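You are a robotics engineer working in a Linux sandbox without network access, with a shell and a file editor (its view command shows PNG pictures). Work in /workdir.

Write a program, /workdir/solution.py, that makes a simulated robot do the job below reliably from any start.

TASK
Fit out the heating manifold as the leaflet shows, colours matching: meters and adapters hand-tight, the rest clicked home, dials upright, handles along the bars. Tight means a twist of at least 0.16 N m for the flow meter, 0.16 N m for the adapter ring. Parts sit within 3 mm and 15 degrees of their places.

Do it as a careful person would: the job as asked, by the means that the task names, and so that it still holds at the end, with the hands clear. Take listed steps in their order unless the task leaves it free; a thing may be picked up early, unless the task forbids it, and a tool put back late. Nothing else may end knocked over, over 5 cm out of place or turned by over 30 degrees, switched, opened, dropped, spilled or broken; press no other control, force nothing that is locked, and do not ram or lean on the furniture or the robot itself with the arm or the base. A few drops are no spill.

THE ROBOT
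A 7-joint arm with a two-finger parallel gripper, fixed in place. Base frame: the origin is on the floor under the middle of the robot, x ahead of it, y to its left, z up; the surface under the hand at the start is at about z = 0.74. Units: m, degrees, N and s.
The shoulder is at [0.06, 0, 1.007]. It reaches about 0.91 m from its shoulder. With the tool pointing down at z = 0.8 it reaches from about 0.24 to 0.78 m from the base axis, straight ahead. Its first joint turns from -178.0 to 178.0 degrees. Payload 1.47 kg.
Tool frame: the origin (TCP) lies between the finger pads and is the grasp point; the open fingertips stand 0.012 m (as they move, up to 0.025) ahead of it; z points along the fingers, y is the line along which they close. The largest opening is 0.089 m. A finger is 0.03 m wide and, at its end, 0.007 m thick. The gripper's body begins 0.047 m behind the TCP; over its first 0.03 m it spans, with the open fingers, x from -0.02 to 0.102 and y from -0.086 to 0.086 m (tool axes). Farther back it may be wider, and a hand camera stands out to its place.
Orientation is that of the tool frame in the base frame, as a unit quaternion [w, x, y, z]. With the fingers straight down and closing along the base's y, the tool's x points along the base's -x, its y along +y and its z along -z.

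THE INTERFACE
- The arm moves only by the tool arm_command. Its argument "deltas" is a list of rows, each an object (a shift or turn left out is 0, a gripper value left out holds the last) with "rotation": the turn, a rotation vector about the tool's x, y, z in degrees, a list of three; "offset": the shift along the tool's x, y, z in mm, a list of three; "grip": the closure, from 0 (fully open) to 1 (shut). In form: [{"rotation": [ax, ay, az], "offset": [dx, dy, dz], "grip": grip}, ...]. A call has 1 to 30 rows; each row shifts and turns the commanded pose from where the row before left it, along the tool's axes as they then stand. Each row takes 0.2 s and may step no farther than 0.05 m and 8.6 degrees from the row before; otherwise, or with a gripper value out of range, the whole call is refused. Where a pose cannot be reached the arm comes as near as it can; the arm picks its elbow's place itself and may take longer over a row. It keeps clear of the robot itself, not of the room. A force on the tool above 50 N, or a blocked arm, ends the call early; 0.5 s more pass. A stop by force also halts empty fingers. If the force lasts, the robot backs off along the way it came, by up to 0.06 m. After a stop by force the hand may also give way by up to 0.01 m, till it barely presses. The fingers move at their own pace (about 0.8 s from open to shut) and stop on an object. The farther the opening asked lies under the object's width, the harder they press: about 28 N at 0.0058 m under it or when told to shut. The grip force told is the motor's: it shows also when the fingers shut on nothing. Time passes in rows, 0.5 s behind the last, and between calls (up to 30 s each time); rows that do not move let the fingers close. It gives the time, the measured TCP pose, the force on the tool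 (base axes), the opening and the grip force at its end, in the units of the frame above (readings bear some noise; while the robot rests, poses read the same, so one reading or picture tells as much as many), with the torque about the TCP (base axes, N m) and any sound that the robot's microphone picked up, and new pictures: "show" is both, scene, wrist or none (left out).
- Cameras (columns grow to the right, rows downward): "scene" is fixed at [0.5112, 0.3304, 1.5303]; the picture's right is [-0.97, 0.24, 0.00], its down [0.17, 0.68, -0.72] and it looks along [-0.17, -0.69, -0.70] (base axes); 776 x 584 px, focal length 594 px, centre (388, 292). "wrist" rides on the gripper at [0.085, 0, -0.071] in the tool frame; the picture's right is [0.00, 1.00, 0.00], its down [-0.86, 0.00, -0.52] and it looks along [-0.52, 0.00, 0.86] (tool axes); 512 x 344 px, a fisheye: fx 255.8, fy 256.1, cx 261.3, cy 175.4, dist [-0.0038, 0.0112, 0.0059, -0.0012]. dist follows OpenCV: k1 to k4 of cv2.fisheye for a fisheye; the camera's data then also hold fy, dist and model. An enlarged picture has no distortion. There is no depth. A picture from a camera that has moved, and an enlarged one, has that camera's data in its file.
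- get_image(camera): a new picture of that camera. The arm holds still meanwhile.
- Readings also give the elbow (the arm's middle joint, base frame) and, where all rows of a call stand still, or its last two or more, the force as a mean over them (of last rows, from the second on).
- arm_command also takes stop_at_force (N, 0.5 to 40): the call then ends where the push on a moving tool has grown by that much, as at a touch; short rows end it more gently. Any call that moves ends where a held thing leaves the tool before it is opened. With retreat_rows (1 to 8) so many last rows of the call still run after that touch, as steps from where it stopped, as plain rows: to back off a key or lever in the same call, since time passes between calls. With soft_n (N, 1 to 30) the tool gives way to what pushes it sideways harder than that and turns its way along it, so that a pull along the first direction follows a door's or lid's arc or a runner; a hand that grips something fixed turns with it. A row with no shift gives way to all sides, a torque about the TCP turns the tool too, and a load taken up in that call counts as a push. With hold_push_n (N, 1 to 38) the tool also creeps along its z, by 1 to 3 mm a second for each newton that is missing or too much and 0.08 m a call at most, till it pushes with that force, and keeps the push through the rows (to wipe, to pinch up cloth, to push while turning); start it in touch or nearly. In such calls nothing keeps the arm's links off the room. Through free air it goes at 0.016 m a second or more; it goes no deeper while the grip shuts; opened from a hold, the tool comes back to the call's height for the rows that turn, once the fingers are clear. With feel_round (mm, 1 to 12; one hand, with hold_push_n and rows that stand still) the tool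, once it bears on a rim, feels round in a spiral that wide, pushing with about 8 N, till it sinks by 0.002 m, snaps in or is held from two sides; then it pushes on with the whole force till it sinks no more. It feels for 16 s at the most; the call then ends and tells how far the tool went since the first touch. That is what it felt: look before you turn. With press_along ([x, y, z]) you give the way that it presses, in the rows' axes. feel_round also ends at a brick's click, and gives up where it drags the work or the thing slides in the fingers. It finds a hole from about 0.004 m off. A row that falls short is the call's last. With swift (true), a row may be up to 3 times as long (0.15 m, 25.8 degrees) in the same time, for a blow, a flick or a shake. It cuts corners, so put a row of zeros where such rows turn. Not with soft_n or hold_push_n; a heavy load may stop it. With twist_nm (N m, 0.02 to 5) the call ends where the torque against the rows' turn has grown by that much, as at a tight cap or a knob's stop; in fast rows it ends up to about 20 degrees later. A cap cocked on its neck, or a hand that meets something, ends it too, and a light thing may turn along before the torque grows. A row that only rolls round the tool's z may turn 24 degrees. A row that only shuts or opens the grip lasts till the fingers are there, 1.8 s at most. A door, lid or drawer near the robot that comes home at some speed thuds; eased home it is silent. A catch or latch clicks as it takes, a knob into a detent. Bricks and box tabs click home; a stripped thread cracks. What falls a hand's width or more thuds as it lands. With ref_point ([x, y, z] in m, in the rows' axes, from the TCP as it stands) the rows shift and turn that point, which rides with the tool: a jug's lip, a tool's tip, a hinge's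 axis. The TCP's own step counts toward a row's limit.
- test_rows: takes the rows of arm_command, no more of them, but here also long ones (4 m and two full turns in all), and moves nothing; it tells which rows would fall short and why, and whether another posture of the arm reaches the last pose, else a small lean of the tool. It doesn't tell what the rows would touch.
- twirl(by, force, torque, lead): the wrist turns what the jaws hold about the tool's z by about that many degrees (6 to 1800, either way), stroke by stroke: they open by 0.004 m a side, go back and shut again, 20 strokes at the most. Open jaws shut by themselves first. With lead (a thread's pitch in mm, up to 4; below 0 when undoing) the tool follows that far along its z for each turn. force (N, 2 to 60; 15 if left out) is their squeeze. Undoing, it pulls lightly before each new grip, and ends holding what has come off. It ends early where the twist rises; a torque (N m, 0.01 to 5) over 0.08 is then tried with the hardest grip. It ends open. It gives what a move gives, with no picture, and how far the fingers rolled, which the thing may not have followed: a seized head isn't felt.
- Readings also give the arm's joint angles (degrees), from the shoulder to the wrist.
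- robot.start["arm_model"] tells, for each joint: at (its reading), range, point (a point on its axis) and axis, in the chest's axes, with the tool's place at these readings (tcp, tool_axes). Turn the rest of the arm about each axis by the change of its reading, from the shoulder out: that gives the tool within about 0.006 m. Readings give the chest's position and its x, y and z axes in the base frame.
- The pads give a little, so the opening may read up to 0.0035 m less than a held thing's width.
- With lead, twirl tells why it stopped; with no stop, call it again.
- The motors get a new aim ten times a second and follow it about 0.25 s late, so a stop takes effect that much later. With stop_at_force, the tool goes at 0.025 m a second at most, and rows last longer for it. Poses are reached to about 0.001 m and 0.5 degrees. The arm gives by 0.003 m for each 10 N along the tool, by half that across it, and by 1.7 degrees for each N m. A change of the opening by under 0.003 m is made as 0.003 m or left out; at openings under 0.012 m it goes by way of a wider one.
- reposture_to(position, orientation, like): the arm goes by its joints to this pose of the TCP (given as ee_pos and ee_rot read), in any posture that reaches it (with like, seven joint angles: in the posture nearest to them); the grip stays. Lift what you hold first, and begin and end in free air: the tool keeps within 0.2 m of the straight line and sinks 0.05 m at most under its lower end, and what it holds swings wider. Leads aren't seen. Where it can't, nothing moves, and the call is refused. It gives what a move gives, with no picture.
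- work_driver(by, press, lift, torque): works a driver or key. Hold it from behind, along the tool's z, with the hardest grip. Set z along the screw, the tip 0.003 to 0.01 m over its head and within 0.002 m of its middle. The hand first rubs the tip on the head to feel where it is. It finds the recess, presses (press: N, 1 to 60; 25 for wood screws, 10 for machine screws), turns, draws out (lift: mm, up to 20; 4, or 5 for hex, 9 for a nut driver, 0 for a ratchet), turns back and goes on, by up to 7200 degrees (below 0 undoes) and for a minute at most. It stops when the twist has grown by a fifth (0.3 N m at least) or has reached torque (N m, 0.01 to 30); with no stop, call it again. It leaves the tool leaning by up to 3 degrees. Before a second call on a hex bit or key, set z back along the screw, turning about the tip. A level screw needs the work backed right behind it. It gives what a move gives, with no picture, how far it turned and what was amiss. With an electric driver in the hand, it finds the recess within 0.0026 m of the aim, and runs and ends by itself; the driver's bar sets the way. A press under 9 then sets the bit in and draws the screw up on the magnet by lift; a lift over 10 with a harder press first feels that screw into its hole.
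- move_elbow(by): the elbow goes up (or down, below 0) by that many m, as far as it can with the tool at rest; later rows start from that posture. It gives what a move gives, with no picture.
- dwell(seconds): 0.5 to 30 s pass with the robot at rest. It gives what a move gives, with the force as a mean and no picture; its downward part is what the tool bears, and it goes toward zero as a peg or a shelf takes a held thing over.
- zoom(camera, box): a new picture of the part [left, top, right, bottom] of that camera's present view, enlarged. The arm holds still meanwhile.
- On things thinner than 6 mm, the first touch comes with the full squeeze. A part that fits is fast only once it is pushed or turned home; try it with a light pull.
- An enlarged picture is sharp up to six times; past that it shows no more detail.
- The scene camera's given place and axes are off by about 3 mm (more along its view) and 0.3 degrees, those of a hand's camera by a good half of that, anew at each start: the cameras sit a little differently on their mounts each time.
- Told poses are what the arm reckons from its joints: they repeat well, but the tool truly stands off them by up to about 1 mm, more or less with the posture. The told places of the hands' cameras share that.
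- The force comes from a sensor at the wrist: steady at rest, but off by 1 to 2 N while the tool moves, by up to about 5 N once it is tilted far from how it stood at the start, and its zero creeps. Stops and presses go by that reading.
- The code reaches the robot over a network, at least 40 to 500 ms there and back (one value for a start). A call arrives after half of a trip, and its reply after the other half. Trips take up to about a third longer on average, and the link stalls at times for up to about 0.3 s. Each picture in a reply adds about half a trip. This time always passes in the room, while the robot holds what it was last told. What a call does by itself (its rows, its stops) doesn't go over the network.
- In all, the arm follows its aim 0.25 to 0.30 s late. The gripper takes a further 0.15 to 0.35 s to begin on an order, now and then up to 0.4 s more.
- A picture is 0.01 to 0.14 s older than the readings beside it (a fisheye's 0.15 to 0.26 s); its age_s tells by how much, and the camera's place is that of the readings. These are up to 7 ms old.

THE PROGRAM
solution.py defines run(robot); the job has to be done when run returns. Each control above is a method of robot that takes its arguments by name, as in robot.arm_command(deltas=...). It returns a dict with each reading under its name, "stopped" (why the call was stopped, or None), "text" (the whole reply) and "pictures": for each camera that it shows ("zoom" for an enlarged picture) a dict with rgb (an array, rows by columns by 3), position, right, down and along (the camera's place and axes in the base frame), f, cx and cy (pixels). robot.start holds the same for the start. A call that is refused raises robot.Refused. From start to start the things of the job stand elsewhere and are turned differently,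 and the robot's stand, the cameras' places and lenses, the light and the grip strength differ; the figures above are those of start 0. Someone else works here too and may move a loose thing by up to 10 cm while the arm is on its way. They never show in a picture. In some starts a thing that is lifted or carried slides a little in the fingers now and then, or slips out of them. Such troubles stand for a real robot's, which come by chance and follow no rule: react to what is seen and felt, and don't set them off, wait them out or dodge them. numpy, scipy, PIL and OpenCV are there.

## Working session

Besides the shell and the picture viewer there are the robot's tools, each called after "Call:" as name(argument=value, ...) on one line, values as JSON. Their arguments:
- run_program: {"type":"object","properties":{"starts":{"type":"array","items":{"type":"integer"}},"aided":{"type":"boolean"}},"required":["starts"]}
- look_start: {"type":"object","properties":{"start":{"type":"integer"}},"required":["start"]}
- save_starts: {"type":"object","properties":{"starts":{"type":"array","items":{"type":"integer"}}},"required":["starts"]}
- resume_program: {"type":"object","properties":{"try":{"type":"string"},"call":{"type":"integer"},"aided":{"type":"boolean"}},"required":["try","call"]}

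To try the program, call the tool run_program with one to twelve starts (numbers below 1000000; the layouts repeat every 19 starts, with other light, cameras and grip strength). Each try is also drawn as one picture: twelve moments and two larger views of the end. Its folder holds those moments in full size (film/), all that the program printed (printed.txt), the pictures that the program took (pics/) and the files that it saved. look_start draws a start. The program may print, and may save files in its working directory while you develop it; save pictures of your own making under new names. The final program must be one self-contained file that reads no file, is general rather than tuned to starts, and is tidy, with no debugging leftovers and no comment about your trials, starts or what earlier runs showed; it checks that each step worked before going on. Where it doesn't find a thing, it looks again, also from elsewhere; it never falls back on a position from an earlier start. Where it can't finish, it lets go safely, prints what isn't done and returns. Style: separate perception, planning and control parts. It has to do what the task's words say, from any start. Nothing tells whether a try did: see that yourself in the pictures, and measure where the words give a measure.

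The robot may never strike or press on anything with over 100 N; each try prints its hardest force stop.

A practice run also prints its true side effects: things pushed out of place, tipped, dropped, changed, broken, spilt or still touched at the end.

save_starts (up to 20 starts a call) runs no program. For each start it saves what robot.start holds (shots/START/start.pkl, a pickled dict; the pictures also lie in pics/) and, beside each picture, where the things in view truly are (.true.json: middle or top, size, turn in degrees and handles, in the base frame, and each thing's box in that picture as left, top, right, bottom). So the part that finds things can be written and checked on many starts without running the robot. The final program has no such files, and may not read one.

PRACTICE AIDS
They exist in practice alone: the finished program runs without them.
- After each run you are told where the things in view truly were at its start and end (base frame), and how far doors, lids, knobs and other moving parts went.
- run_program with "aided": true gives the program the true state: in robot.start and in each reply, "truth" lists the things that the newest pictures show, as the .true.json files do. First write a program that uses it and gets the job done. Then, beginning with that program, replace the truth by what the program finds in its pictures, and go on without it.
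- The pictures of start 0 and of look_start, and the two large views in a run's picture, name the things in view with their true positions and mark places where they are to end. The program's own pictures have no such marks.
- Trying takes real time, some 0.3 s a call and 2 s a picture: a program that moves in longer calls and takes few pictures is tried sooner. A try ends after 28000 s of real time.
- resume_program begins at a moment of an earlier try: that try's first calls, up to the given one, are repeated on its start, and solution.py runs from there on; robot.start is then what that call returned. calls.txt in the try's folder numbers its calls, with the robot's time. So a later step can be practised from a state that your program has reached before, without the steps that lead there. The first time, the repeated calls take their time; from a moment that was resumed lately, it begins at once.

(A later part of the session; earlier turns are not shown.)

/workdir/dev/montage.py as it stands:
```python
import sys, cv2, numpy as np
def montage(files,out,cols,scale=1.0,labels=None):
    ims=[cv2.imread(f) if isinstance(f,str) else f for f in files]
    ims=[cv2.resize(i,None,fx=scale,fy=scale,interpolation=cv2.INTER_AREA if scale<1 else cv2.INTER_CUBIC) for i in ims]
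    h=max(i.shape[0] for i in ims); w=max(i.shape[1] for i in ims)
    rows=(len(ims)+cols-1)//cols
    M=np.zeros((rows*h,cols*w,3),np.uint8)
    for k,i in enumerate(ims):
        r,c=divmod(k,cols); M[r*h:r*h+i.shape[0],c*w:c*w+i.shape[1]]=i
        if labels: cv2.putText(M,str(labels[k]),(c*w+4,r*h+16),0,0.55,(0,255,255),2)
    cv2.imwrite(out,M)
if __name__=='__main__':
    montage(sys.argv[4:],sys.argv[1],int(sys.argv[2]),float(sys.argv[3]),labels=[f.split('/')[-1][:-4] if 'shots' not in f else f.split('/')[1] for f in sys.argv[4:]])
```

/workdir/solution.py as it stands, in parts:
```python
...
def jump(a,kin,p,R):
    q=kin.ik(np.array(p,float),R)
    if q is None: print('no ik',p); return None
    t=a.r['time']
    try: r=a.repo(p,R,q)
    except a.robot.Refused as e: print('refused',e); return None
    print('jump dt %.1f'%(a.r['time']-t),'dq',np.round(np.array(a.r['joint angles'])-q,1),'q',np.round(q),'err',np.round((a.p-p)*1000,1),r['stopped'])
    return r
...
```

Call:
run_program(starts=[0,1,2], aided=true)

```text
start 0: the program ran to its end; ended at 33 s after 23 calls; force stops 0; side effects: none; picture: runs/012_start0/film.png
truly, at the start (base frame, m): flow meter middle [0.196, -0.77, 0.752], turned 109.0 degrees; locking collar middle [0.281, -0.748, 0.748], turned 11.0 degrees; adapter ring middle [0.216, -0.391, 0.749], turned 58.0 degrees; green actuator middle [0.636, -0.408, 0.765], turned -110.0 degrees; flow meter middle [0.486, -0.498, 0.757], turned -14.0 degrees; locking collar middle [0.235, -0.713, 0.748], turned 142.0 degrees; adapter ring middle [0.091, -0.542, 0.749], turned -93.0 degrees; orange actuator middle [0.463, -0.036, 0.765], turned 33.0 degrees; flow meter middle [0.236, -0.529, 0.752], turned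 43.0 degrees; locking collar middle [0.152, -0.425, 0.748], turned -159.0 degrees; adapter ring middle [0.048, -0.686, 0.749], turned 25.0 degrees; purple actuator middle [0.688, -0.229, 0.765], turned -58.0 degrees; air vent middle [0.567, -0.453, 0.756], turned -2.0 degrees; red thermometer middle [0.591, -0.081, 0.756], turned -60.0 degrees; red valve handle middle [0.432, -0.259, 0.749], turned -159.0 degrees; blue thermometer middle [0.738, -0.163, 0.756], turned -171.0 degrees
truly, at the end (base frame, m): flow meter middle [0.196, -0.77, 0.752], turned 109.0 degrees; locking collar middle [0.281, -0.748, 0.748], turned 11.0 degrees; adapter ring middle [0.216, -0.391, 0.749], turned 58.0 degrees; green actuator middle [0.636, -0.408, 0.765], turned -110.0 degrees; flow meter middle [0.486, -0.498, 0.757], turned -14.0 degrees; locking collar middle [0.235, -0.713, 0.748], turned 142.0 degrees; adapter ring middle [0.091, -0.542, 0.749], turned -93.0 degrees; orange actuator middle [0.463, -0.036, 0.765], turned 33.0 degrees; flow meter middle [0.236, -0.529, 0.752], turned 43.0 degrees; locking collar middle [0.152, -0.425, 0.748], turned -159.0 degrees; adapter ring middle [0.048, -0.686, 0.749], turned 25.0 degrees; purple actuator middle [0.688, -0.229, 0.765], turned -58.0 degrees; air vent middle [0.567, -0.453, 0.756], turned -2.0 degrees; red thermometer middle [0.591, -0.081, 0.756], turned -60.0 degrees; red valve handle middle [0.432, -0.259, 0.749], turned -159.0 degrees; blue thermometer middle [0.738, -0.163, 0.756], turned -171.0 degrees
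jump dt 4.9 dq [-0.3  0.   0.4 -0.1 -0.3  0.3  0.2] q [-16.   4.   1. 107. -22.  44.  42.] err [-0.2  0.9  0.1] None
jump dt 3.5 dq [ 2.7  0.1 -2.6 -0.1 -0.3  0.1  0.2] q [-53.  -9.  -0. 122.   7.  36. -13.] err [ 0.2 -0.1  0. ] None
jump dt 2.6 dq [ 1.7  0.1 -2.  -0.3  0.6  0.5 -0. ] q [-87.  21.   0.  83.  25.  55. -53.] err [0.4 0.3 0.4] None
jump dt 4.5 dq [ 0.1  0.1 -0.1 -0.1 -0.  -0.1 -0. ] q [-49.  28. -15. 123. -27. -45.  20.] err [-0.  -0.3 -0. ] None
jump dt 4.7 dq [ 0.9  0.  -1.  -0.1  0.5  0.  -0.6] q [-50.  16.   0. 101.  -0.  63. 145.] err [ 0.2 -0.5  0.6] None
jump dt 2.5 dq [ 0.3  0.2 -0.4 -0.4  0.3  0.3 -0.6] q [-50.  16.  -0. 101.   0.  63.  85.] err [ 0.1 -0.9  0.1] None
jump dt 3.1 dq [-3.   0.1  3.4 -0.2 -1.2  0.2  0.9] q [-50.  16.  -0. 101.   0.  63.  -5.] err [-0.1 -0.5  0.1] None
jump dt 3.1 dq [ 0.5 -0.2 -0.6  0.1  0.  -0.1  0. ] q [-50.  16.   0. 101.  -0.  63. -95.] err [-0.3 -0.8  1. ] None
jump dt 3.2 dq [ 7.5  0.1 -7.3 -0.2  1.1  0.3 -0.7] q [-46.   2.  -0. 139.   3.   7.  -4.] err [ 0.4 -0.5  0.6] None
real 24.664595127105713 1798524436.6725628 32.1

start 1: the program ran to its end; ended at 29 s after 23 calls; force stops 0; side effects: none; picture: runs/012_start1/film.png
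truly, at the start (base frame, m): flow meter middle [0.444, -0.11, 0.752], turned 94.0 degrees; locking collar middle [0.743, -0.343, 0.748], turned 62.0 degrees; adapter ring middle [0.592, -0.508, 0.749], turned -122.0 degrees; green actuator middle [0.456, 0.036, 0.765], turned -58.0 degrees; flow meter middle [0.479, -0.502, 0.752], turned -177.0 degrees; locking collar middle [0.79, -0.409, 0.748], turned -137.0 degrees; adapter ring middle [0.735, -0.124, 0.749], turned -157.0 degrees; orange actuator middle [0.523, 0.274, 0.765], turned 25.0 degrees; flow meter middle [0.485, -0.224, 0.752], turned -156.0 degrees; locking collar middle [0.357, -0.361, 0.748], turned 161.0 degrees; adapter ring middle [0.355, -0.155, 0.749], turned -179.0 degrees; purple actuator middle [0.417, 0.268, 0.765], turned -90.0 degrees; air vent middle [0.765, -0.301, 0.756], turned -60.0 degrees; red thermometer middle [0.762, 0.151, 0.756], turned 133.0 degrees; red valve handle middle [0.458, 0.438, 0.749], turned 119.0 degrees; blue thermometer middle [0.692, 0.299, 0.756], turned 125.0 degrees
truly, at the end (base frame, m): flow meter middle [0.444, -0.11, 0.752], turned 94.0 degrees; locking collar middle [0.743, -0.343, 0.748], turned 62.0 degrees; adapter ring middle [0.592, -0.508, 0.749], turned -122.0 degrees; green actuator middle [0.456, 0.036, 0.765], turned -58.0 degrees; flow meter middle [0.479, -0.502, 0.752], turned -177.0 degrees; locking collar middle [0.79, -0.409, 0.748], turned -137.0 degrees; adapter ring middle [0.735, -0.124, 0.749], turned -157.0 degrees; orange actuator middle [0.523, 0.274, 0.765], turned 25.0 degrees; flow meter middle [0.485, -0.224, 0.752], turned -156.0 degrees; locking collar middle [0.357, -0.361, 0.748], turned 161.0 degrees; adapter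 ring middle [0.355, -0.155, 0.749], turned -179.0 degrees; purple actuator middle [0.417, 0.268, 0.765], turned -90.0 degrees; air vent middle [0.765, -0.301, 0.756], turned -60.0 degrees; red thermometer middle [0.762, 0.151, 0.756], turned 133.0 degrees; red valve handle middle [0.458, 0.438, 0.749], turned 119.0 degrees; blue thermometer middle [0.692, 0.299, 0.756], turned 125.0 degrees
jump dt 6.1 dq [-1.8  0.2  2.  -0.2 -0.4  0.2  0.4] q [ 34.   7.  -0. 103. -23.  46.  46.] err [ 0.2  0.6 -0.2] None
jump dt 2.3 dq [ 0.6  0.1 -0.5 -0.1 -0.2  0.1 -0.1] q [ -4. -11.  -0. 124.   3.  35.  -6.] err [ 0.1 -0.4 -0.3] None
jump dt 2.1 dq [ 1.   0.2 -1.3 -0.3  0.6  0.6 -0.5] q [-40.  15.   0.  92.  25.  51. -52.] err [-0.7 -0.9 -0.3] None
jump dt 3.2 dq [-0.   0.   0.3  0.1  0.9 -0.  -0.6] q [-12.  25.   2. 128. -14. -44.   6.] err [-0.1  0.6 -0.4] None
jump dt 4.3 dq [ 2.3 -0.1 -2.5  0.2  0.6 -0.2 -0.1] q [ -1.  15.   0. 103.  -0.  62. 149.] err [-0.  -0.4 -0.2] None
jump dt 2.2 dq [-2.9 -0.   3.1  0.2 -1.  -0.2  0.8] q [ -1.  15.  -0. 103.   0.  62.  89.] err [ 0.1 -0.1 -0.4] None
jump dt 2.9 dq [-3.2 -0.   3.6  0.2 -0.9 -0.1  0.7] q [ -1.  15.  -0. 103.  -0.  62.  -1.] err [-0.  -0.2 -0.1] None
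jump dt 2.8 dq [-0.8  0.1  0.9  0.1 -0.1 -0.   0.1] q [ -1.  15.   0. 103.  -0.  62. -91.] err [ 0.1 -0.6 -0.3] None
jump dt 3.1 dq [ 6.3 -0.  -6.2 -0.   0.8  0.2 -0.6] q [  2.   1.   0. 140.  -9.   8.  11.] err [-0.1  0.2  0.6] None
real 24.55024480819702 1798524436.6954336 29.0

start 2: the program ran to its end; ended at 32 s after 23 calls; force stops 0; side effects: none; picture: runs/012_start2/film.png
truly, at the start (base frame, m): flow meter middle [0.492, -0.197, 0.752], turned -159.0 degrees; locking collar middle [0.684, -0.264, 0.748], turned 126.0 degrees; adapter ring middle [0.759, -0.083, 0.749], turned -166.0 degrees; green actuator middle [0.576, 0.427, 0.765], turned -95.0 degrees; flow meter middle [0.387, -0.275, 0.752], turned 28.0 degrees; locking collar middle [0.771, -0.149, 0.748], turned 155.0 degrees; adapter ring middle [0.772, -0.248, 0.749], turned 177.0 degrees; orange actuator middle [0.38, 0.197, 0.765], turned -139.0 degrees; flow meter middle [0.592, -0.162, 0.752], turned -127.0 degrees; locking collar middle [0.407, -0.08, 0.748], turned -13.0 degrees; adapter ring middle [0.535, -0.403, 0.749], turned -46.0 degrees; purple actuator middle [0.564, 0.318, 0.765], turned 117.0 degrees; air vent middle [0.713, -0.001, 0.756], turned 37.0 degrees; red thermometer middle [0.444, 0.055, 0.756], turned 78.0 degrees; red valve handle middle [0.731, 0.15, 0.749], turned 69.0 degrees; blue thermometer middle [0.496, 0.321, 0.756], turned 69.0 degrees
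truly, at the end (base frame, m): flow meter middle [0.492, -0.197, 0.752], turned -159.0 degrees; locking collar middle [0.684, -0.264, 0.748], turned 126.0 degrees; adapter ring middle [0.759, -0.083, 0.749], turned -166.0 degrees; green actuator middle [0.576, 0.427, 0.765], turned -95.0 degrees; flow meter middle [0.387, -0.275, 0.752], turned 28.0 degrees; locking collar middle [0.771, -0.149, 0.748], turned 155.0 degrees; adapter ring middle [0.772, -0.248, 0.749], turned 177.0 degrees; orange actuator middle [0.38, 0.197, 0.765], turned -139.0 degrees; flow meter middle [0.592, -0.162, 0.752], turned -127.0 degrees; locking collar middle [0.407, -0.08, 0.748], turned -13.0 degrees; adapter ring middle [0.535, -0.403, 0.749], turned -46.0 degrees; purple actuator middle [0.564, 0.318, 0.765], turned 117.0 degrees; air vent middle [0.713, -0.001, 0.756], turned 37.0 degrees; red thermometer middle [0.444, 0.055, 0.756], turned 78.0 degrees; red valve handle middle [0.731, 0.15, 0.749], turned 69.0 degrees; blue thermometer middle [0.496, 0.321, 0.756], turned 69.0 degrees
jump dt 7.4 dq [ 2.8 -0.1 -3.1  0.3  0.7 -0.5 -0.4] q [ 40.  12.   0.  96. -25.  50.  52.] err [ 0.3 -0.1  0.1] None
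jump dt 2.2 dq [-0.1 -0.  -0.1 -0.   0.5  0.2 -0.5] q [  3. -13.   0. 127.  -3.  35.   5.] err [-0.4 -0.5  0. ] None
jump dt 3.0 dq [ 7.9  0.1 -8.4 -0.1  1.2  0.5 -1. ] q [-36.   6.   0. 104.  24.  47. -48.] err [-0.2  0.3  0.4] None
jump dt 3.8 dq [-0.9 -0.   0.9  0.   0.1 -0.1 -0.5] q [ -1.  23.  -0. 132.  -1. -45.   1.] err [-0.  -0.4  0.1] None
jump dt 4.5 dq [ 2.8 -0.1 -3.   0.2  0.6 -0.2 -0.6] q [  5.  13.   0. 106.  -0.  62. 155.] err [ 0.2 -0.1  0.6] None
jump dt 2.2 dq [-1.9 -0.1  2.   0.2 -0.6 -0.3  0.5] q [  5.  13.  -0. 106.   0.  62.  95.] err [ 0.4 -0.3  0.1] None
jump dt 2.8 dq [-0.8  0.   0.8  0.1 -0.1 -0.2  0.1] q [  5.  13.   0. 106.  -0.  62.   5.] err [ 0.4 -0.3 -0.2] None
jump dt 2.9 dq [-4.   0.1  4.3  0.1 -1.  -0.1  0.6] q [  5.  13.   0. 106.  -0.  62. -85.] err [ 0.2 -0.4 -0.2] None
jump dt 3.2 dq [ 3.1 -0.  -3.2  0.  -0.  -0.   0. ] q [  8.   1.  -0. 140. -25.   9.  31.] err [-0.2 -0.  -0.1] None
real 25.92252278327942 1798524436.705124 32.0
```

```bash
cd /workdir; sed -i "s/^    print('jump dt/    0 and print('jump dt/" solution.py; python3 dev/montage.py view/m.png 5 0.8 $(ls runs/012_start1/pics/*.png | tail -n +3)
```

```text
(no output)
```

Call:
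run_program(starts=[3,4,5,6,7,8,9,10,11,12,13,14], aided=true)

```text
start 3: the program ran to its end; ended at 30 s after 23 calls; force stops 0; side effects: none; picture: runs/013_start3/film.png
truly, at the start (base frame, m): flow meter middle [0.606, -0.321, 0.752], turned 172.0 degrees; locking collar middle [0.477, -0.16, 0.748], turned 4.0 degrees; adapter ring middle [0.476, -0.075, 0.749], turned 15.0 degrees; green actuator middle [0.583, 0.35, 0.765], turned -45.0 degrees; flow meter middle [0.532, 0.073, 0.752], turned -175.0 degrees; locking collar middle [0.776, -0.121, 0.748], turned 121.0 degrees; adapter ring middle [0.713, -0.289, 0.749], turned 133.0 degrees; orange actuator middle [0.41, 0.25, 0.765], turned -43.0 degrees; flow meter middle [0.784, -0.329, 0.752], turned -94.0 degrees; locking collar middle [0.752, -0.046, 0.748], turned -163.0 degrees; adapter ring middle [0.67, -0.418, 0.749], turned -151.0 degrees; purple actuator middle [0.784, 0.322, 0.765], turned 100.0 degrees; air vent middle [0.408, -0.163, 0.756], turned 15.0 degrees; red thermometer middle [0.741, 0.238, 0.756], turned -4.0 degrees; red valve handle middle [0.434, 0.46, 0.749], turned 124.0 degrees; blue thermometer middle [0.742, 0.445, 0.756], turned -152.0 degrees
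truly, at the end (base frame, m): flow meter middle [0.606, -0.321, 0.752], turned 172.0 degrees; locking collar middle [0.477, -0.16, 0.748], turned 4.0 degrees; adapter ring middle [0.476, -0.075, 0.749], turned 15.0 degrees; green actuator middle [0.583, 0.35, 0.765], turned -45.0 degrees; flow meter middle [0.532, 0.073, 0.752], turned -175.0 degrees; locking collar middle [0.776, -0.121, 0.748], turned 121.0 degrees; adapter ring middle [0.713, -0.289, 0.749], turned 133.0 degrees; orange actuator middle [0.41, 0.25, 0.765], turned -43.0 degrees; flow meter middle [0.784, -0.329, 0.752], turned -94.0 degrees; locking collar middle [0.752, -0.046, 0.748], turned -163.0 degrees; adapter ring middle [0.67, -0.418, 0.749], turned -151.0 degrees; purple actuator middle [0.784, 0.322, 0.765], turned 100.0 degrees; air vent middle [0.408, -0.163, 0.756], turned 15.0 degrees; red thermometer middle [0.741, 0.238, 0.756], turned -4.0 degrees; red valve handle middle [0.434, 0.46, 0.749], turned 124.0 degrees; blue thermometer middle [0.742, 0.445, 0.756], turned -152.0 degrees
real 30.727204084396362 1798524508.9026458 29.6

start 4: the program ran to its end; ended at 30 s after 23 calls; force stops 0; side effects: none; picture: runs/013_start4/film.png
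truly, at the start (base frame, m): flow meter middle [0.702, -0.479, 0.752], turned 30.0 degrees; locking collar middle [0.468, -0.203, 0.748], turned -95.0 degrees; adapter ring middle [0.658, -0.39, 0.749], turned 82.0 degrees; green actuator middle [0.62, 0.309, 0.765], turned 140.0 degrees; flow meter middle [0.764, -0.273, 0.752], turned 98.0 degrees; locking collar middle [0.696, -0.152, 0.748], turned -102.0 degrees; adapter ring middle [0.42, -0.436, 0.749], turned -154.0 degrees; orange actuator middle [0.352, 0.154, 0.765], turned 119.0 degrees; flow meter middle [0.756, -0.013, 0.752], turned -51.0 degrees; locking collar middle [0.756, -0.103, 0.748], turned 118.0 degrees; adapter ring middle [0.536, -0.433, 0.749], turned 153.0 degrees; purple actuator middle [0.805, 0.229, 0.765], turned 133.0 degrees; air vent middle [0.569, -0.341, 0.756], turned 109.0 degrees; red thermometer middle [0.682, -0.078, 0.756], turned -49.0 degrees; red valve handle middle [0.708, 0.096, 0.749], turned -150.0 degrees; blue thermometer middle [0.664, 0.389, 0.756], turned 118.0 degrees
truly, at the end (base frame, m): flow meter middle [0.702, -0.479, 0.752], turned 30.0 degrees; locking collar middle [0.468, -0.203, 0.748], turned -95.0 degrees; adapter ring middle [0.658, -0.39, 0.749], turned 82.0 degrees; green actuator middle [0.62, 0.309, 0.765], turned 140.0 degrees; flow meter middle [0.764, -0.273, 0.752], turned 98.0 degrees; locking collar middle [0.696, -0.152, 0.748], turned -102.0 degrees; adapter ring middle [0.42, -0.436, 0.749], turned -154.0 degrees; orange actuator middle [0.352, 0.154, 0.765], turned 119.0 degrees; flow meter middle [0.756, -0.013, 0.752], turned -51.0 degrees; locking collar middle [0.756, -0.103, 0.748], turned 118.0 degrees; adapter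 ring middle [0.536, -0.433, 0.749], turned 153.0 degrees; purple actuator middle [0.805, 0.229, 0.765], turned 133.0 degrees; air vent middle [0.569, -0.341, 0.756], turned 109.0 degrees; red thermometer middle [0.682, -0.078, 0.756], turned -49.0 degrees; red valve handle middle [0.708, 0.096, 0.749], turned -150.0 degrees; blue thermometer middle [0.664, 0.389, 0.756], turned 118.0 degrees
real 29.73634099960327 1798524495.8660665 30.1

start 5: the program ran to its end; ended at 38 s after 23 calls; force stops 0; side effects: none; picture: runs/013_start5/film.png
truly, at the start (base frame, m): flow meter middle [0.723, -0.336, 0.752], turned 2.0 degrees; locking collar middle [0.502, -0.242, 0.748], turned 49.0 degrees; adapter ring middle [0.71, -0.057, 0.749], turned 120.0 degrees; green actuator middle [0.805, 0.335, 0.765], turned -119.0 degrees; flow meter middle [0.748, 0.103, 0.752], turned -129.0 degrees; locking collar middle [0.43, 0.059, 0.748], turned 23.0 degrees; adapter ring middle [0.692, -0.224, 0.749], turned -29.0 degrees; orange actuator middle [0.604, 0.419, 0.765], turned 174.0 degrees; flow meter middle [0.524, -0.309, 0.752], turned -174.0 degrees; locking collar middle [0.776, 0.02, 0.748], turned -141.0 degrees; adapter ring middle [0.326, -0.207, 0.749], turned -106.0 degrees; purple actuator middle [0.344, 0.426, 0.765], turned -118.0 degrees; air vent middle [0.419, -0.041, 0.756], turned -123.0 degrees; red thermometer middle [0.421, 0.349, 0.756], turned 9.0 degrees; red valve handle middle [0.708, 0.361, 0.749], turned 155.0 degrees; blue thermometer middle [0.387, 0.225, 0.756], turned 160.0 degrees
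truly, at the end (base frame, m): flow meter middle [0.723, -0.336, 0.752], turned 2.0 degrees; locking collar middle [0.502, -0.242, 0.748], turned 49.0 degrees; adapter ring middle [0.71, -0.057, 0.749], turned 120.0 degrees; green actuator middle [0.805, 0.335, 0.765], turned -119.0 degrees; flow meter middle [0.748, 0.103, 0.752], turned -129.0 degrees; locking collar middle [0.43, 0.059, 0.748], turned 23.0 degrees; adapter ring middle [0.692, -0.224, 0.749], turned -29.0 degrees; orange actuator middle [0.604, 0.419, 0.765], turned 174.0 degrees; flow meter middle [0.524, -0.309, 0.752], turned -174.0 degrees; locking collar middle [0.776, 0.02, 0.748], turned -141.0 degrees; adapter ring middle [0.326, -0.207, 0.749], turned -106.0 degrees; purple actuator middle [0.344, 0.426, 0.765], turned -118.0 degrees; air vent middle [0.419, -0.041, 0.756], turned -123.0 degrees; red thermometer middle [0.421, 0.349, 0.756], turned 9.0 degrees; red valve handle middle [0.708, 0.361, 0.749], turned 155.0 degrees; blue thermometer middle [0.387, 0.225, 0.756], turned 160.0 degrees
real 32.39252161979675 1798524495.7821853 36.9

start 6: the program ran to its end; ended at 34 s after 23 calls; force stops 0; side effects: none; picture: runs/013_start6/film.png
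truly, at the start (base frame, m): flow meter middle [0.467, -0.028, 0.752], turned -86.0 degrees; locking collar middle [0.464, -0.223, 0.748], turned -127.0 degrees; adapter ring middle [0.483, -0.449, 0.749], turned -128.0 degrees; green actuator middle [0.735, 0.002, 0.765], turned -143.0 degrees; flow meter middle [0.614, -0.434, 0.752], turned -115.0 degrees; locking collar middle [0.637, -0.505, 0.748], turned 10.0 degrees; adapter ring middle [0.519, -0.547, 0.749], turned 165.0 degrees; orange actuator middle [0.486, 0.202, 0.765], turned -39.0 degrees; flow meter middle [0.744, -0.505, 0.752], turned 120.0 degrees; locking collar middle [0.714, -0.197, 0.748], turned 103.0 degrees; adapter ring middle [0.814, -0.434, 0.749], turned 39.0 degrees; purple actuator middle [0.651, 0.249, 0.765], turned 152.0 degrees; air vent middle [0.375, -0.304, 0.756], turned -172.0 degrees; red thermometer middle [0.444, -0.101, 0.756], turned -89.0 degrees; red valve handle middle [0.58, 0.289, 0.749], turned 175.0 degrees; blue thermometer middle [0.453, 0.088, 0.756], turned -78.0 degrees
truly, at the end (base frame, m): flow meter middle [0.467, -0.028, 0.752], turned -86.0 degrees; locking collar middle [0.464, -0.223, 0.748], turned -127.0 degrees; adapter ring middle [0.483, -0.449, 0.749], turned -128.0 degrees; green actuator middle [0.735, 0.002, 0.765], turned -143.0 degrees; flow meter middle [0.614, -0.434, 0.752], turned -115.0 degrees; locking collar middle [0.637, -0.505, 0.748], turned 10.0 degrees; adapter ring middle [0.519, -0.547, 0.749], turned 165.0 degrees; orange actuator middle [0.486, 0.202, 0.765], turned -39.0 degrees; flow meter middle [0.744, -0.505, 0.752], turned 120.0 degrees; locking collar middle [0.714, -0.197, 0.748], turned 103.0 degrees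; adapter ring middle [0.814, -0.434, 0.749], turned 39.0 degrees; purple actuator middle [0.651, 0.249, 0.765], turned 152.0 degrees; air vent middle [0.375, -0.304, 0.756], turned -172.0 degrees; red thermometer middle [0.444, -0.101, 0.756], turned -89.0 degrees; red valve handle middle [0.58, 0.289, 0.749], turned 175.0 degrees; blue thermometer middle [0.453, 0.088, 0.756], turned -78.0 degrees
real 32.26713800430298 1798524506.8460414 33.4

start 7: the program ran to its end; ended at 33 s after 23 calls; force stops 0; side effects: none; picture: runs/013_start7/film.png
truly, at the start (base frame, m): flow meter middle [0.734, 0.032, 0.752], turned -10.0 degrees; locking collar middle [0.507, -0.389, 0.748], turned -150.0 degrees; adapter ring middle [0.665, -0.343, 0.749], turned 135.0 degrees; green actuator middle [0.834, 0.26, 0.765], turned 144.0 degrees; flow meter middle [0.733, -0.178, 0.752], turned -75.0 degrees; locking collar middle [0.764, -0.31, 0.748], turned -54.0 degrees; adapter ring middle [0.449, -0.474, 0.749], turned 69.0 degrees; orange actuator middle [0.621, 0.411, 0.765], turned 78.0 degrees; flow meter middle [0.751, -0.441, 0.752], turned 97.0 degrees; locking collar middle [0.764, -0.067, 0.748], turned 24.0 degrees; adapter ring middle [0.575, -0.361, 0.749], turned -175.0 degrees; purple actuator middle [0.406, 0.379, 0.765], turned -32.0 degrees; air vent middle [0.421, -0.012, 0.756], turned -88.0 degrees; red thermometer middle [0.685, 0.313, 0.756], turned 32.0 degrees; red valve handle middle [0.75, 0.278, 0.749], turned -110.0 degrees; blue thermometer middle [0.47, 0.268, 0.756], turned 136.0 degrees
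truly, at the end (base frame, m): flow meter middle [0.734, 0.032, 0.752], turned -10.0 degrees; locking collar middle [0.507, -0.389, 0.748], turned -150.0 degrees; adapter ring middle [0.665, -0.343, 0.749], turned 135.0 degrees; green actuator middle [0.834, 0.26, 0.765], turned 144.0 degrees; flow meter middle [0.733, -0.178, 0.752], turned -75.0 degrees; locking collar middle [0.764, -0.31, 0.748], turned -54.0 degrees; adapter ring middle [0.449, -0.474, 0.749], turned 69.0 degrees; orange actuator middle [0.621, 0.411, 0.765], turned 78.0 degrees; flow meter middle [0.751, -0.441, 0.752], turned 97.0 degrees; locking collar middle [0.764, -0.067, 0.748], turned 24.0 degrees; adapter ring middle [0.575, -0.361, 0.749], turned -175.0 degrees; purple actuator middle [0.406, 0.379, 0.765], turned -32.0 degrees; air vent middle [0.421, -0.012, 0.756], turned -88.0 degrees; red thermometer middle [0.685, 0.313, 0.756], turned 32.0 degrees; red valve handle middle [0.75, 0.278, 0.749], turned -110.0 degrees; blue thermometer middle [0.47, 0.268, 0.756], turned 136.0 degrees
real 32.14046764373779 1798524520.0117517 32.8

start 8: the program ran to its end; ended at 36 s after 23 calls; force stops 0; side effects: none; picture: runs/013_start8/film.png
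truly, at the start (base frame, m): flow meter middle [0.637, -0.277, 0.752], turned -46.0 degrees; locking collar middle [0.501, -0.326, 0.748], turned 20.0 degrees; adapter ring middle [0.39, -0.004, 0.749], turned -84.0 degrees; green actuator middle [0.448, 0.222, 0.765], turned 47.0 degrees; flow meter middle [0.469, -0.242, 0.752], turned -22.0 degrees; locking collar middle [0.817, -0.339, 0.748], turned -137.0 degrees; adapter ring middle [0.339, -0.265, 0.749], turned -123.0 degrees; orange actuator middle [0.701, 0.443, 0.765], turned 7.0 degrees; flow meter middle [0.742, -0.254, 0.752], turned -54.0 degrees; locking collar middle [0.721, 0.059, 0.748], turned -115.0 degrees; adapter ring middle [0.633, -0.393, 0.749], turned 83.0 degrees; purple actuator middle [0.714, 0.14, 0.765], turned 164.0 degrees; air vent middle [0.698, -0.045, 0.758], turned -14.0 degrees; red thermometer middle [0.434, 0.42, 0.756], turned -36.0 degrees; red valve handle middle [0.537, 0.344, 0.749], turned 79.0 degrees; blue thermometer middle [0.508, 0.569, 0.756], turned 113.0 degrees
truly, at the end (base frame, m): flow meter middle [0.637, -0.277, 0.752], turned -46.0 degrees; locking collar middle [0.501, -0.326, 0.748], turned 20.0 degrees; adapter ring middle [0.39, -0.004, 0.749], turned -84.0 degrees; green actuator middle [0.448, 0.222, 0.765], turned 47.0 degrees; flow meter middle [0.469, -0.242, 0.752], turned -22.0 degrees; locking collar middle [0.817, -0.339, 0.748], turned -137.0 degrees; adapter ring middle [0.339, -0.265, 0.749], turned -123.0 degrees; orange actuator middle [0.701, 0.443, 0.765], turned 7.0 degrees; flow meter middle [0.742, -0.254, 0.752], turned -54.0 degrees; locking collar middle [0.721, 0.059, 0.748], turned -115.0 degrees; adapter ring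 middle [0.633, -0.393, 0.749], turned 83.0 degrees; purple actuator middle [0.714, 0.14, 0.765], turned 164.0 degrees; air vent middle [0.698, -0.045, 0.758], turned -14.0 degrees; red thermometer middle [0.434, 0.42, 0.756], turned -36.0 degrees; red valve handle middle [0.537, 0.344, 0.749], turned 79.0 degrees; blue thermometer middle [0.508, 0.569, 0.756], turned 113.0 degrees
real 34.206382513046265 1798524521.7204018 35.4

start 9: the program ran to its end; ended at 36 s after 23 calls; force stops 0; side effects: none; picture: runs/013_start9/film.png
truly, at the start (base frame, m): flow meter middle [0.49, -0.297, 0.752], turned -160.0 degrees; locking collar middle [0.456, 0.059, 0.748], turned 103.0 degrees; adapter ring middle [0.548, -0.426, 0.749], turned -100.0 degrees; green actuator middle [0.477, 0.279, 0.765], turned -5.0 degrees; flow meter middle [0.351, -0.093, 0.752], turned -3.0 degrees; locking collar middle [0.792, -0.042, 0.748], turned -3.0 degrees; adapter ring middle [0.612, -0.36, 0.749], turned 63.0 degrees; orange actuator middle [0.81, 0.327, 0.765], turned -92.0 degrees; flow meter middle [0.581, -0.208, 0.752], turned 13.0 degrees; adapter ring middle [0.746, -0.459, 0.749], turned 168.0 degrees; purple actuator middle [0.531, 0.392, 0.765], turned -89.0 degrees; air vent middle [0.43, -0.113, 0.756], turned 90.0 degrees; red thermometer middle [0.599, 0.453, 0.756], turned -87.0 degrees; red valve handle middle [0.696, 0.137, 0.749], turned 130.0 degrees; blue thermometer middle [0.79, 0.237, 0.756], turned -166.0 degrees; blue valve handle middle [0.737, 0.066, 0.749], turned -22.0 degrees
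truly, at the end (base frame, m): flow meter middle [0.49, -0.297, 0.752], turned -160.0 degrees; locking collar middle [0.456, 0.059, 0.748], turned 103.0 degrees; adapter ring middle [0.548, -0.426, 0.749], turned -100.0 degrees; green actuator middle [0.477, 0.279, 0.765], turned -5.0 degrees; flow meter middle [0.351, -0.093, 0.752], turned -3.0 degrees; locking collar middle [0.792, -0.042, 0.748], turned -3.0 degrees; adapter ring middle [0.612, -0.36, 0.749], turned 63.0 degrees; orange actuator middle [0.81, 0.327, 0.765], turned -92.0 degrees; flow meter middle [0.581, -0.208, 0.752], turned 13.0 degrees; locking collar middle [0.706, -0.084, 0.748], turned -143.0 degrees; adapter ring middle [0.746, -0.459, 0.749], turned 168.0 degrees; purple actuator middle [0.531, 0.392, 0.765], turned -89.0 degrees; air vent middle [0.43, -0.113, 0.756], turned 90.0 degrees; red thermometer middle [0.599, 0.453, 0.756], turned -87.0 degrees; red valve handle middle [0.696, 0.137, 0.749], turned 130.0 degrees; blue thermometer middle [0.79, 0.237, 0.756], turned -166.0 degrees
real 33.261600494384766 1798524508.578791 35.8

start 10: the program ran to its end; ended at 28 s after 23 calls; force stops 0; side effects: none; picture: runs/013_start10/film.png
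truly, at the start (base frame, m): flow meter middle [0.622, -0.384, 0.752], turned 100.0 degrees; locking collar middle [0.77, -0.186, 0.748], turned -148.0 degrees; adapter ring middle [0.363, -0.228, 0.749], turned -39.0 degrees; green actuator middle [0.449, -0.014, 0.765], turned 142.0 degrees; flow meter middle [0.672, -0.31, 0.752], turned -124.0 degrees; locking collar middle [0.534, -0.496, 0.748], turned 98.0 degrees; adapter ring middle [0.386, -0.515, 0.749], turned 24.0 degrees; orange actuator middle [0.784, 0.222, 0.765], turned -61.0 degrees; flow meter middle [0.753, -0.462, 0.752], turned -29.0 degrees; locking collar middle [0.703, -0.188, 0.748], turned 108.0 degrees; adapter ring middle [0.774, -0.27, 0.749], turned 13.0 degrees; purple actuator middle [0.52, 0.204, 0.765], turned 165.0 degrees; air vent middle [0.481, -0.244, 0.756], turned 43.0 degrees; red thermometer middle [0.596, 0.31, 0.756], turned -169.0 degrees; red valve handle middle [0.695, -0.061, 0.749], turned 70.0 degrees; blue thermometer middle [0.754, 0.059, 0.756], turned 75.0 degrees
truly, at the end (base frame, m): flow meter middle [0.622, -0.384, 0.752], turned 100.0 degrees; locking collar middle [0.77, -0.186, 0.748], turned -148.0 degrees; adapter ring middle [0.363, -0.228, 0.749], turned -39.0 degrees; green actuator middle [0.449, -0.014, 0.765], turned 142.0 degrees; flow meter middle [0.672, -0.31, 0.752], turned -124.0 degrees; locking collar middle [0.534, -0.496, 0.748], turned 98.0 degrees; adapter ring middle [0.386, -0.515, 0.749], turned 24.0 degrees; orange actuator middle [0.784, 0.222, 0.765], turned -61.0 degrees; flow meter middle [0.753, -0.462, 0.752], turned -29.0 degrees; locking collar middle [0.703, -0.188, 0.748], turned 108.0 degrees; adapter ring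 middle [0.774, -0.27, 0.749], turned 13.0 degrees; purple actuator middle [0.52, 0.204, 0.765], turned 165.0 degrees; air vent middle [0.481, -0.244, 0.756], turned 43.0 degrees; red thermometer middle [0.596, 0.31, 0.756], turned -169.0 degrees; red valve handle middle [0.695, -0.061, 0.749], turned 70.0 degrees; blue thermometer middle [0.754, 0.059, 0.756], turned 75.0 degrees
real 29.267441749572754 1798524508.8077312 27.5

start 11: the program ran to its end; ended at 34 s after 23 calls; force stops 0; side effects: none; picture: runs/013_start11/film.png
truly, at the start (base frame, m): flow meter middle [0.741, -0.048, 0.752], turned 75.0 degrees; locking collar middle [0.766, -0.206, 0.748], turned -76.0 degrees; adapter ring middle [0.667, -0.525, 0.749], turned -129.0 degrees; green actuator middle [0.448, 0.338, 0.765], turned -166.0 degrees; flow meter middle [0.445, -0.057, 0.752], turned -148.0 degrees; locking collar middle [0.704, -0.122, 0.748], turned -95.0 degrees; adapter ring middle [0.668, -0.363, 0.749], turned -70.0 degrees; orange actuator middle [0.763, 0.184, 0.765], turned -87.0 degrees; flow meter middle [0.35, -0.176, 0.752], turned 121.0 degrees; locking collar middle [0.512, -0.372, 0.748], turned 154.0 degrees; adapter ring middle [0.475, -0.453, 0.749], turned -69.0 degrees; purple actuator middle [0.739, 0.068, 0.765], turned 34.0 degrees; air vent middle [0.393, -0.394, 0.756], turned 147.0 degrees; red thermometer middle [0.683, 0.346, 0.756], turned -31.0 degrees; red valve handle middle [0.603, 0.308, 0.749], turned 53.0 degrees; blue thermometer middle [0.781, 0.38, 0.756], turned -83.0 degrees
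truly, at the end (base frame, m): flow meter middle [0.741, -0.048, 0.752], turned 75.0 degrees; locking collar middle [0.766, -0.206, 0.748], turned -76.0 degrees; adapter ring middle [0.667, -0.525, 0.749], turned -129.0 degrees; green actuator middle [0.448, 0.338, 0.765], turned -166.0 degrees; flow meter middle [0.445, -0.057, 0.752], turned -148.0 degrees; locking collar middle [0.704, -0.122, 0.748], turned -95.0 degrees; adapter ring middle [0.668, -0.363, 0.749], turned -70.0 degrees; orange actuator middle [0.763, 0.184, 0.765], turned -87.0 degrees; flow meter middle [0.35, -0.176, 0.752], turned 121.0 degrees; locking collar middle [0.512, -0.372, 0.748], turned 154.0 degrees; adapter ring middle [0.475, -0.453, 0.749], turned -69.0 degrees; purple actuator middle [0.739, 0.068, 0.765], turned 34.0 degrees; air vent middle [0.393, -0.394, 0.756], turned 147.0 degrees; red thermometer middle [0.683, 0.346, 0.756], turned -31.0 degrees; red valve handle middle [0.603, 0.308, 0.749], turned 53.0 degrees; blue thermometer middle [0.781, 0.38, 0.756], turned -83.0 degrees
real 31.041841745376587 1798524495.912671 33.3

start 12: the program ran to its end; ended at 30 s after 23 calls; force stops 0; side effects: none; picture: runs/013_start12/film.png
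truly, at the start (base frame, m): flow meter middle [0.603, -0.252, 0.752], turned -149.0 degrees; locking collar middle [0.47, 0.047, 0.748], turned -115.0 degrees; adapter ring middle [0.444, -0.047, 0.749], turned -121.0 degrees; green actuator middle [0.403, 0.492, 0.765], turned 56.0 degrees; flow meter middle [0.34, -0.202, 0.752], turned -134.0 degrees; locking collar middle [0.749, -0.184, 0.748], turned -33.0 degrees; adapter ring middle [0.545, -0.239, 0.749], turned 158.0 degrees; orange actuator middle [0.774, 0.178, 0.765], turned 77.0 degrees; flow meter middle [0.694, -0.05, 0.752], turned 9.0 degrees; locking collar middle [0.532, -0.112, 0.748], turned 133.0 degrees; adapter ring middle [0.78, -0.341, 0.749], turned -102.0 degrees; purple actuator middle [0.472, 0.343, 0.765], turned 82.0 degrees; air vent middle [0.766, -0.234, 0.756], turned -1.0 degrees; red thermometer middle [0.617, 0.448, 0.756], turned -72.0 degrees; red valve handle middle [0.417, 0.15, 0.749], turned 110.0 degrees; blue valve handle middle [0.662, 0.555, 0.749], turned 178.0 degrees
truly, at the end (base frame, m): flow meter middle [0.603, -0.252, 0.752], turned -149.0 degrees; locking collar middle [0.47, 0.047, 0.748], turned -115.0 degrees; adapter ring middle [0.444, -0.047, 0.749], turned -121.0 degrees; green actuator middle [0.403, 0.492, 0.765], turned 56.0 degrees; flow meter middle [0.34, -0.202, 0.752], turned -134.0 degrees; locking collar middle [0.749, -0.184, 0.748], turned -33.0 degrees; adapter ring middle [0.545, -0.239, 0.749], turned 158.0 degrees; orange actuator middle [0.774, 0.178, 0.765], turned 77.0 degrees; flow meter middle [0.694, -0.05, 0.752], turned 9.0 degrees; locking collar middle [0.532, -0.112, 0.748], turned 133.0 degrees; adapter ring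 middle [0.78, -0.341, 0.749], turned -102.0 degrees; purple actuator middle [0.472, 0.343, 0.765], turned 82.0 degrees; air vent middle [0.766, -0.234, 0.756], turned -1.0 degrees; red thermometer middle [0.617, 0.448, 0.756], turned -72.0 degrees; red valve handle middle [0.417, 0.15, 0.749], turned 110.0 degrees; blue thermometer middle [0.68, 0.077, 0.756], turned 77.0 degrees
real 28.387895107269287 1798524498.3389165 29.7

start 13: the program ran to its end; ended at 40 s after 23 calls; force stops 0; side effects: none; picture: runs/013_start13/film.png
truly, at the start (base frame, m): flow meter middle [0.71, -0.395, 0.752], turned -133.0 degrees; locking collar middle [0.431, -0.26, 0.748], turned 64.0 degrees; adapter ring middle [0.662, -0.465, 0.749], turned 81.0 degrees; green actuator middle [0.407, 0.253, 0.765], turned 4.0 degrees; flow meter middle [0.741, 0.011, 0.752], turned -136.0 degrees; locking collar middle [0.724, -0.202, 0.748], turned 125.0 degrees; adapter ring middle [0.596, -0.347, 0.749], turned -47.0 degrees; orange actuator middle [0.584, 0.429, 0.765], turned -95.0 degrees; flow meter middle [0.512, -0.377, 0.752], turned 118.0 degrees; locking collar middle [0.369, -0.405, 0.748], turned 116.0 degrees; adapter ring middle [0.596, -0.421, 0.749], turned 62.0 degrees; purple actuator middle [0.53, 0.288, 0.765], turned 43.0 degrees; air vent middle [0.549, -0.513, 0.756], turned -142.0 degrees; red thermometer middle [0.349, -0.017, 0.756], turned 111.0 degrees; red valve handle middle [0.787, 0.151, 0.749], turned 146.0 degrees; blue thermometer middle [0.692, 0.21, 0.756], turned -62.0 degrees
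truly, at the end (base frame, m): flow meter middle [0.71, -0.395, 0.752], turned -133.0 degrees; locking collar middle [0.431, -0.26, 0.748], turned 64.0 degrees; adapter ring middle [0.662, -0.465, 0.749], turned 81.0 degrees; green actuator middle [0.407, 0.253, 0.765], turned 4.0 degrees; flow meter middle [0.741, 0.011, 0.752], turned -136.0 degrees; locking collar middle [0.724, -0.202, 0.748], turned 125.0 degrees; adapter ring middle [0.596, -0.347, 0.749], turned -47.0 degrees; orange actuator middle [0.584, 0.429, 0.765], turned -95.0 degrees; flow meter middle [0.512, -0.377, 0.752], turned 118.0 degrees; locking collar middle [0.369, -0.405, 0.748], turned 116.0 degrees; adapter ring middle [0.596, -0.421, 0.749], turned 62.0 degrees; purple actuator middle [0.53, 0.288, 0.765], turned 43.0 degrees; air vent middle [0.549, -0.513, 0.756], turned -142.0 degrees; red thermometer middle [0.349, -0.017, 0.756], turned 111.0 degrees; red valve handle middle [0.787, 0.151, 0.749], turned 146.0 degrees; blue thermometer middle [0.692, 0.21, 0.756], turned -62.0 degrees
real 35.773375034332275 1798524520.1977808 38.7

start 14: the program ran to its end; ended at 40 s after 23 calls; force stops 0; side effects: none; picture: runs/013_start14/film.png
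truly, at the start (base frame, m): flow meter middle [0.435, 0.091, 0.752], turned 107.0 degrees; locking collar middle [0.35, -0.253, 0.748], turned 120.0 degrees; adapter ring middle [0.449, -0.304, 0.749], turned 52.0 degrees; green actuator middle [0.757, 0.177, 0.765], turned 97.0 degrees; flow meter middle [0.831, -0.265, 0.752], turned -94.0 degrees; locking collar middle [0.41, -0.094, 0.748], turned -92.0 degrees; adapter ring middle [0.553, -0.381, 0.749], turned -86.0 degrees; orange actuator middle [0.539, 0.296, 0.765], turned 167.0 degrees; flow meter middle [0.496, -0.151, 0.752], turned -148.0 degrees; locking collar middle [0.634, -0.465, 0.748], turned 79.0 degrees; adapter ring middle [0.372, -0.178, 0.749], turned 49.0 degrees; purple actuator middle [0.5, 0.198, 0.765], turned 52.0 degrees; air vent middle [0.761, -0.034, 0.756], turned 29.0 degrees; red thermometer middle [0.627, 0.49, 0.756], turned -13.0 degrees; red valve handle middle [0.367, 0.144, 0.749], turned -101.0 degrees; blue thermometer middle [0.774, 0.066, 0.756], turned 164.0 degrees
truly, at the end (base frame, m): flow meter middle [0.435, 0.091, 0.752], turned 107.0 degrees; locking collar middle [0.35, -0.253, 0.748], turned 120.0 degrees; adapter ring middle [0.449, -0.304, 0.749], turned 52.0 degrees; green actuator middle [0.757, 0.177, 0.765], turned 97.0 degrees; flow meter middle [0.831, -0.265, 0.752], turned -94.0 degrees; locking collar middle [0.41, -0.094, 0.748], turned -92.0 degrees; adapter ring middle [0.553, -0.381, 0.749], turned -86.0 degrees; orange actuator middle [0.539, 0.296, 0.765], turned 167.0 degrees; flow meter middle [0.496, -0.151, 0.752], turned -148.0 degrees; locking collar middle [0.634, -0.465, 0.748], turned 79.0 degrees; adapter ring middle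 [0.372, -0.178, 0.749], turned 49.0 degrees; purple actuator middle [0.5, 0.198, 0.765], turned 52.0 degrees; air vent middle [0.761, -0.034, 0.756], turned 29.0 degrees; red thermometer middle [0.627, 0.49, 0.756], turned -13.0 degrees; red valve handle middle [0.367, 0.144, 0.749], turned -101.0 degrees; blue thermometer middle [0.774, 0.066, 0.756], turned 164.0 degrees
real 34.48939847946167 1798524521.890935 39.1
```

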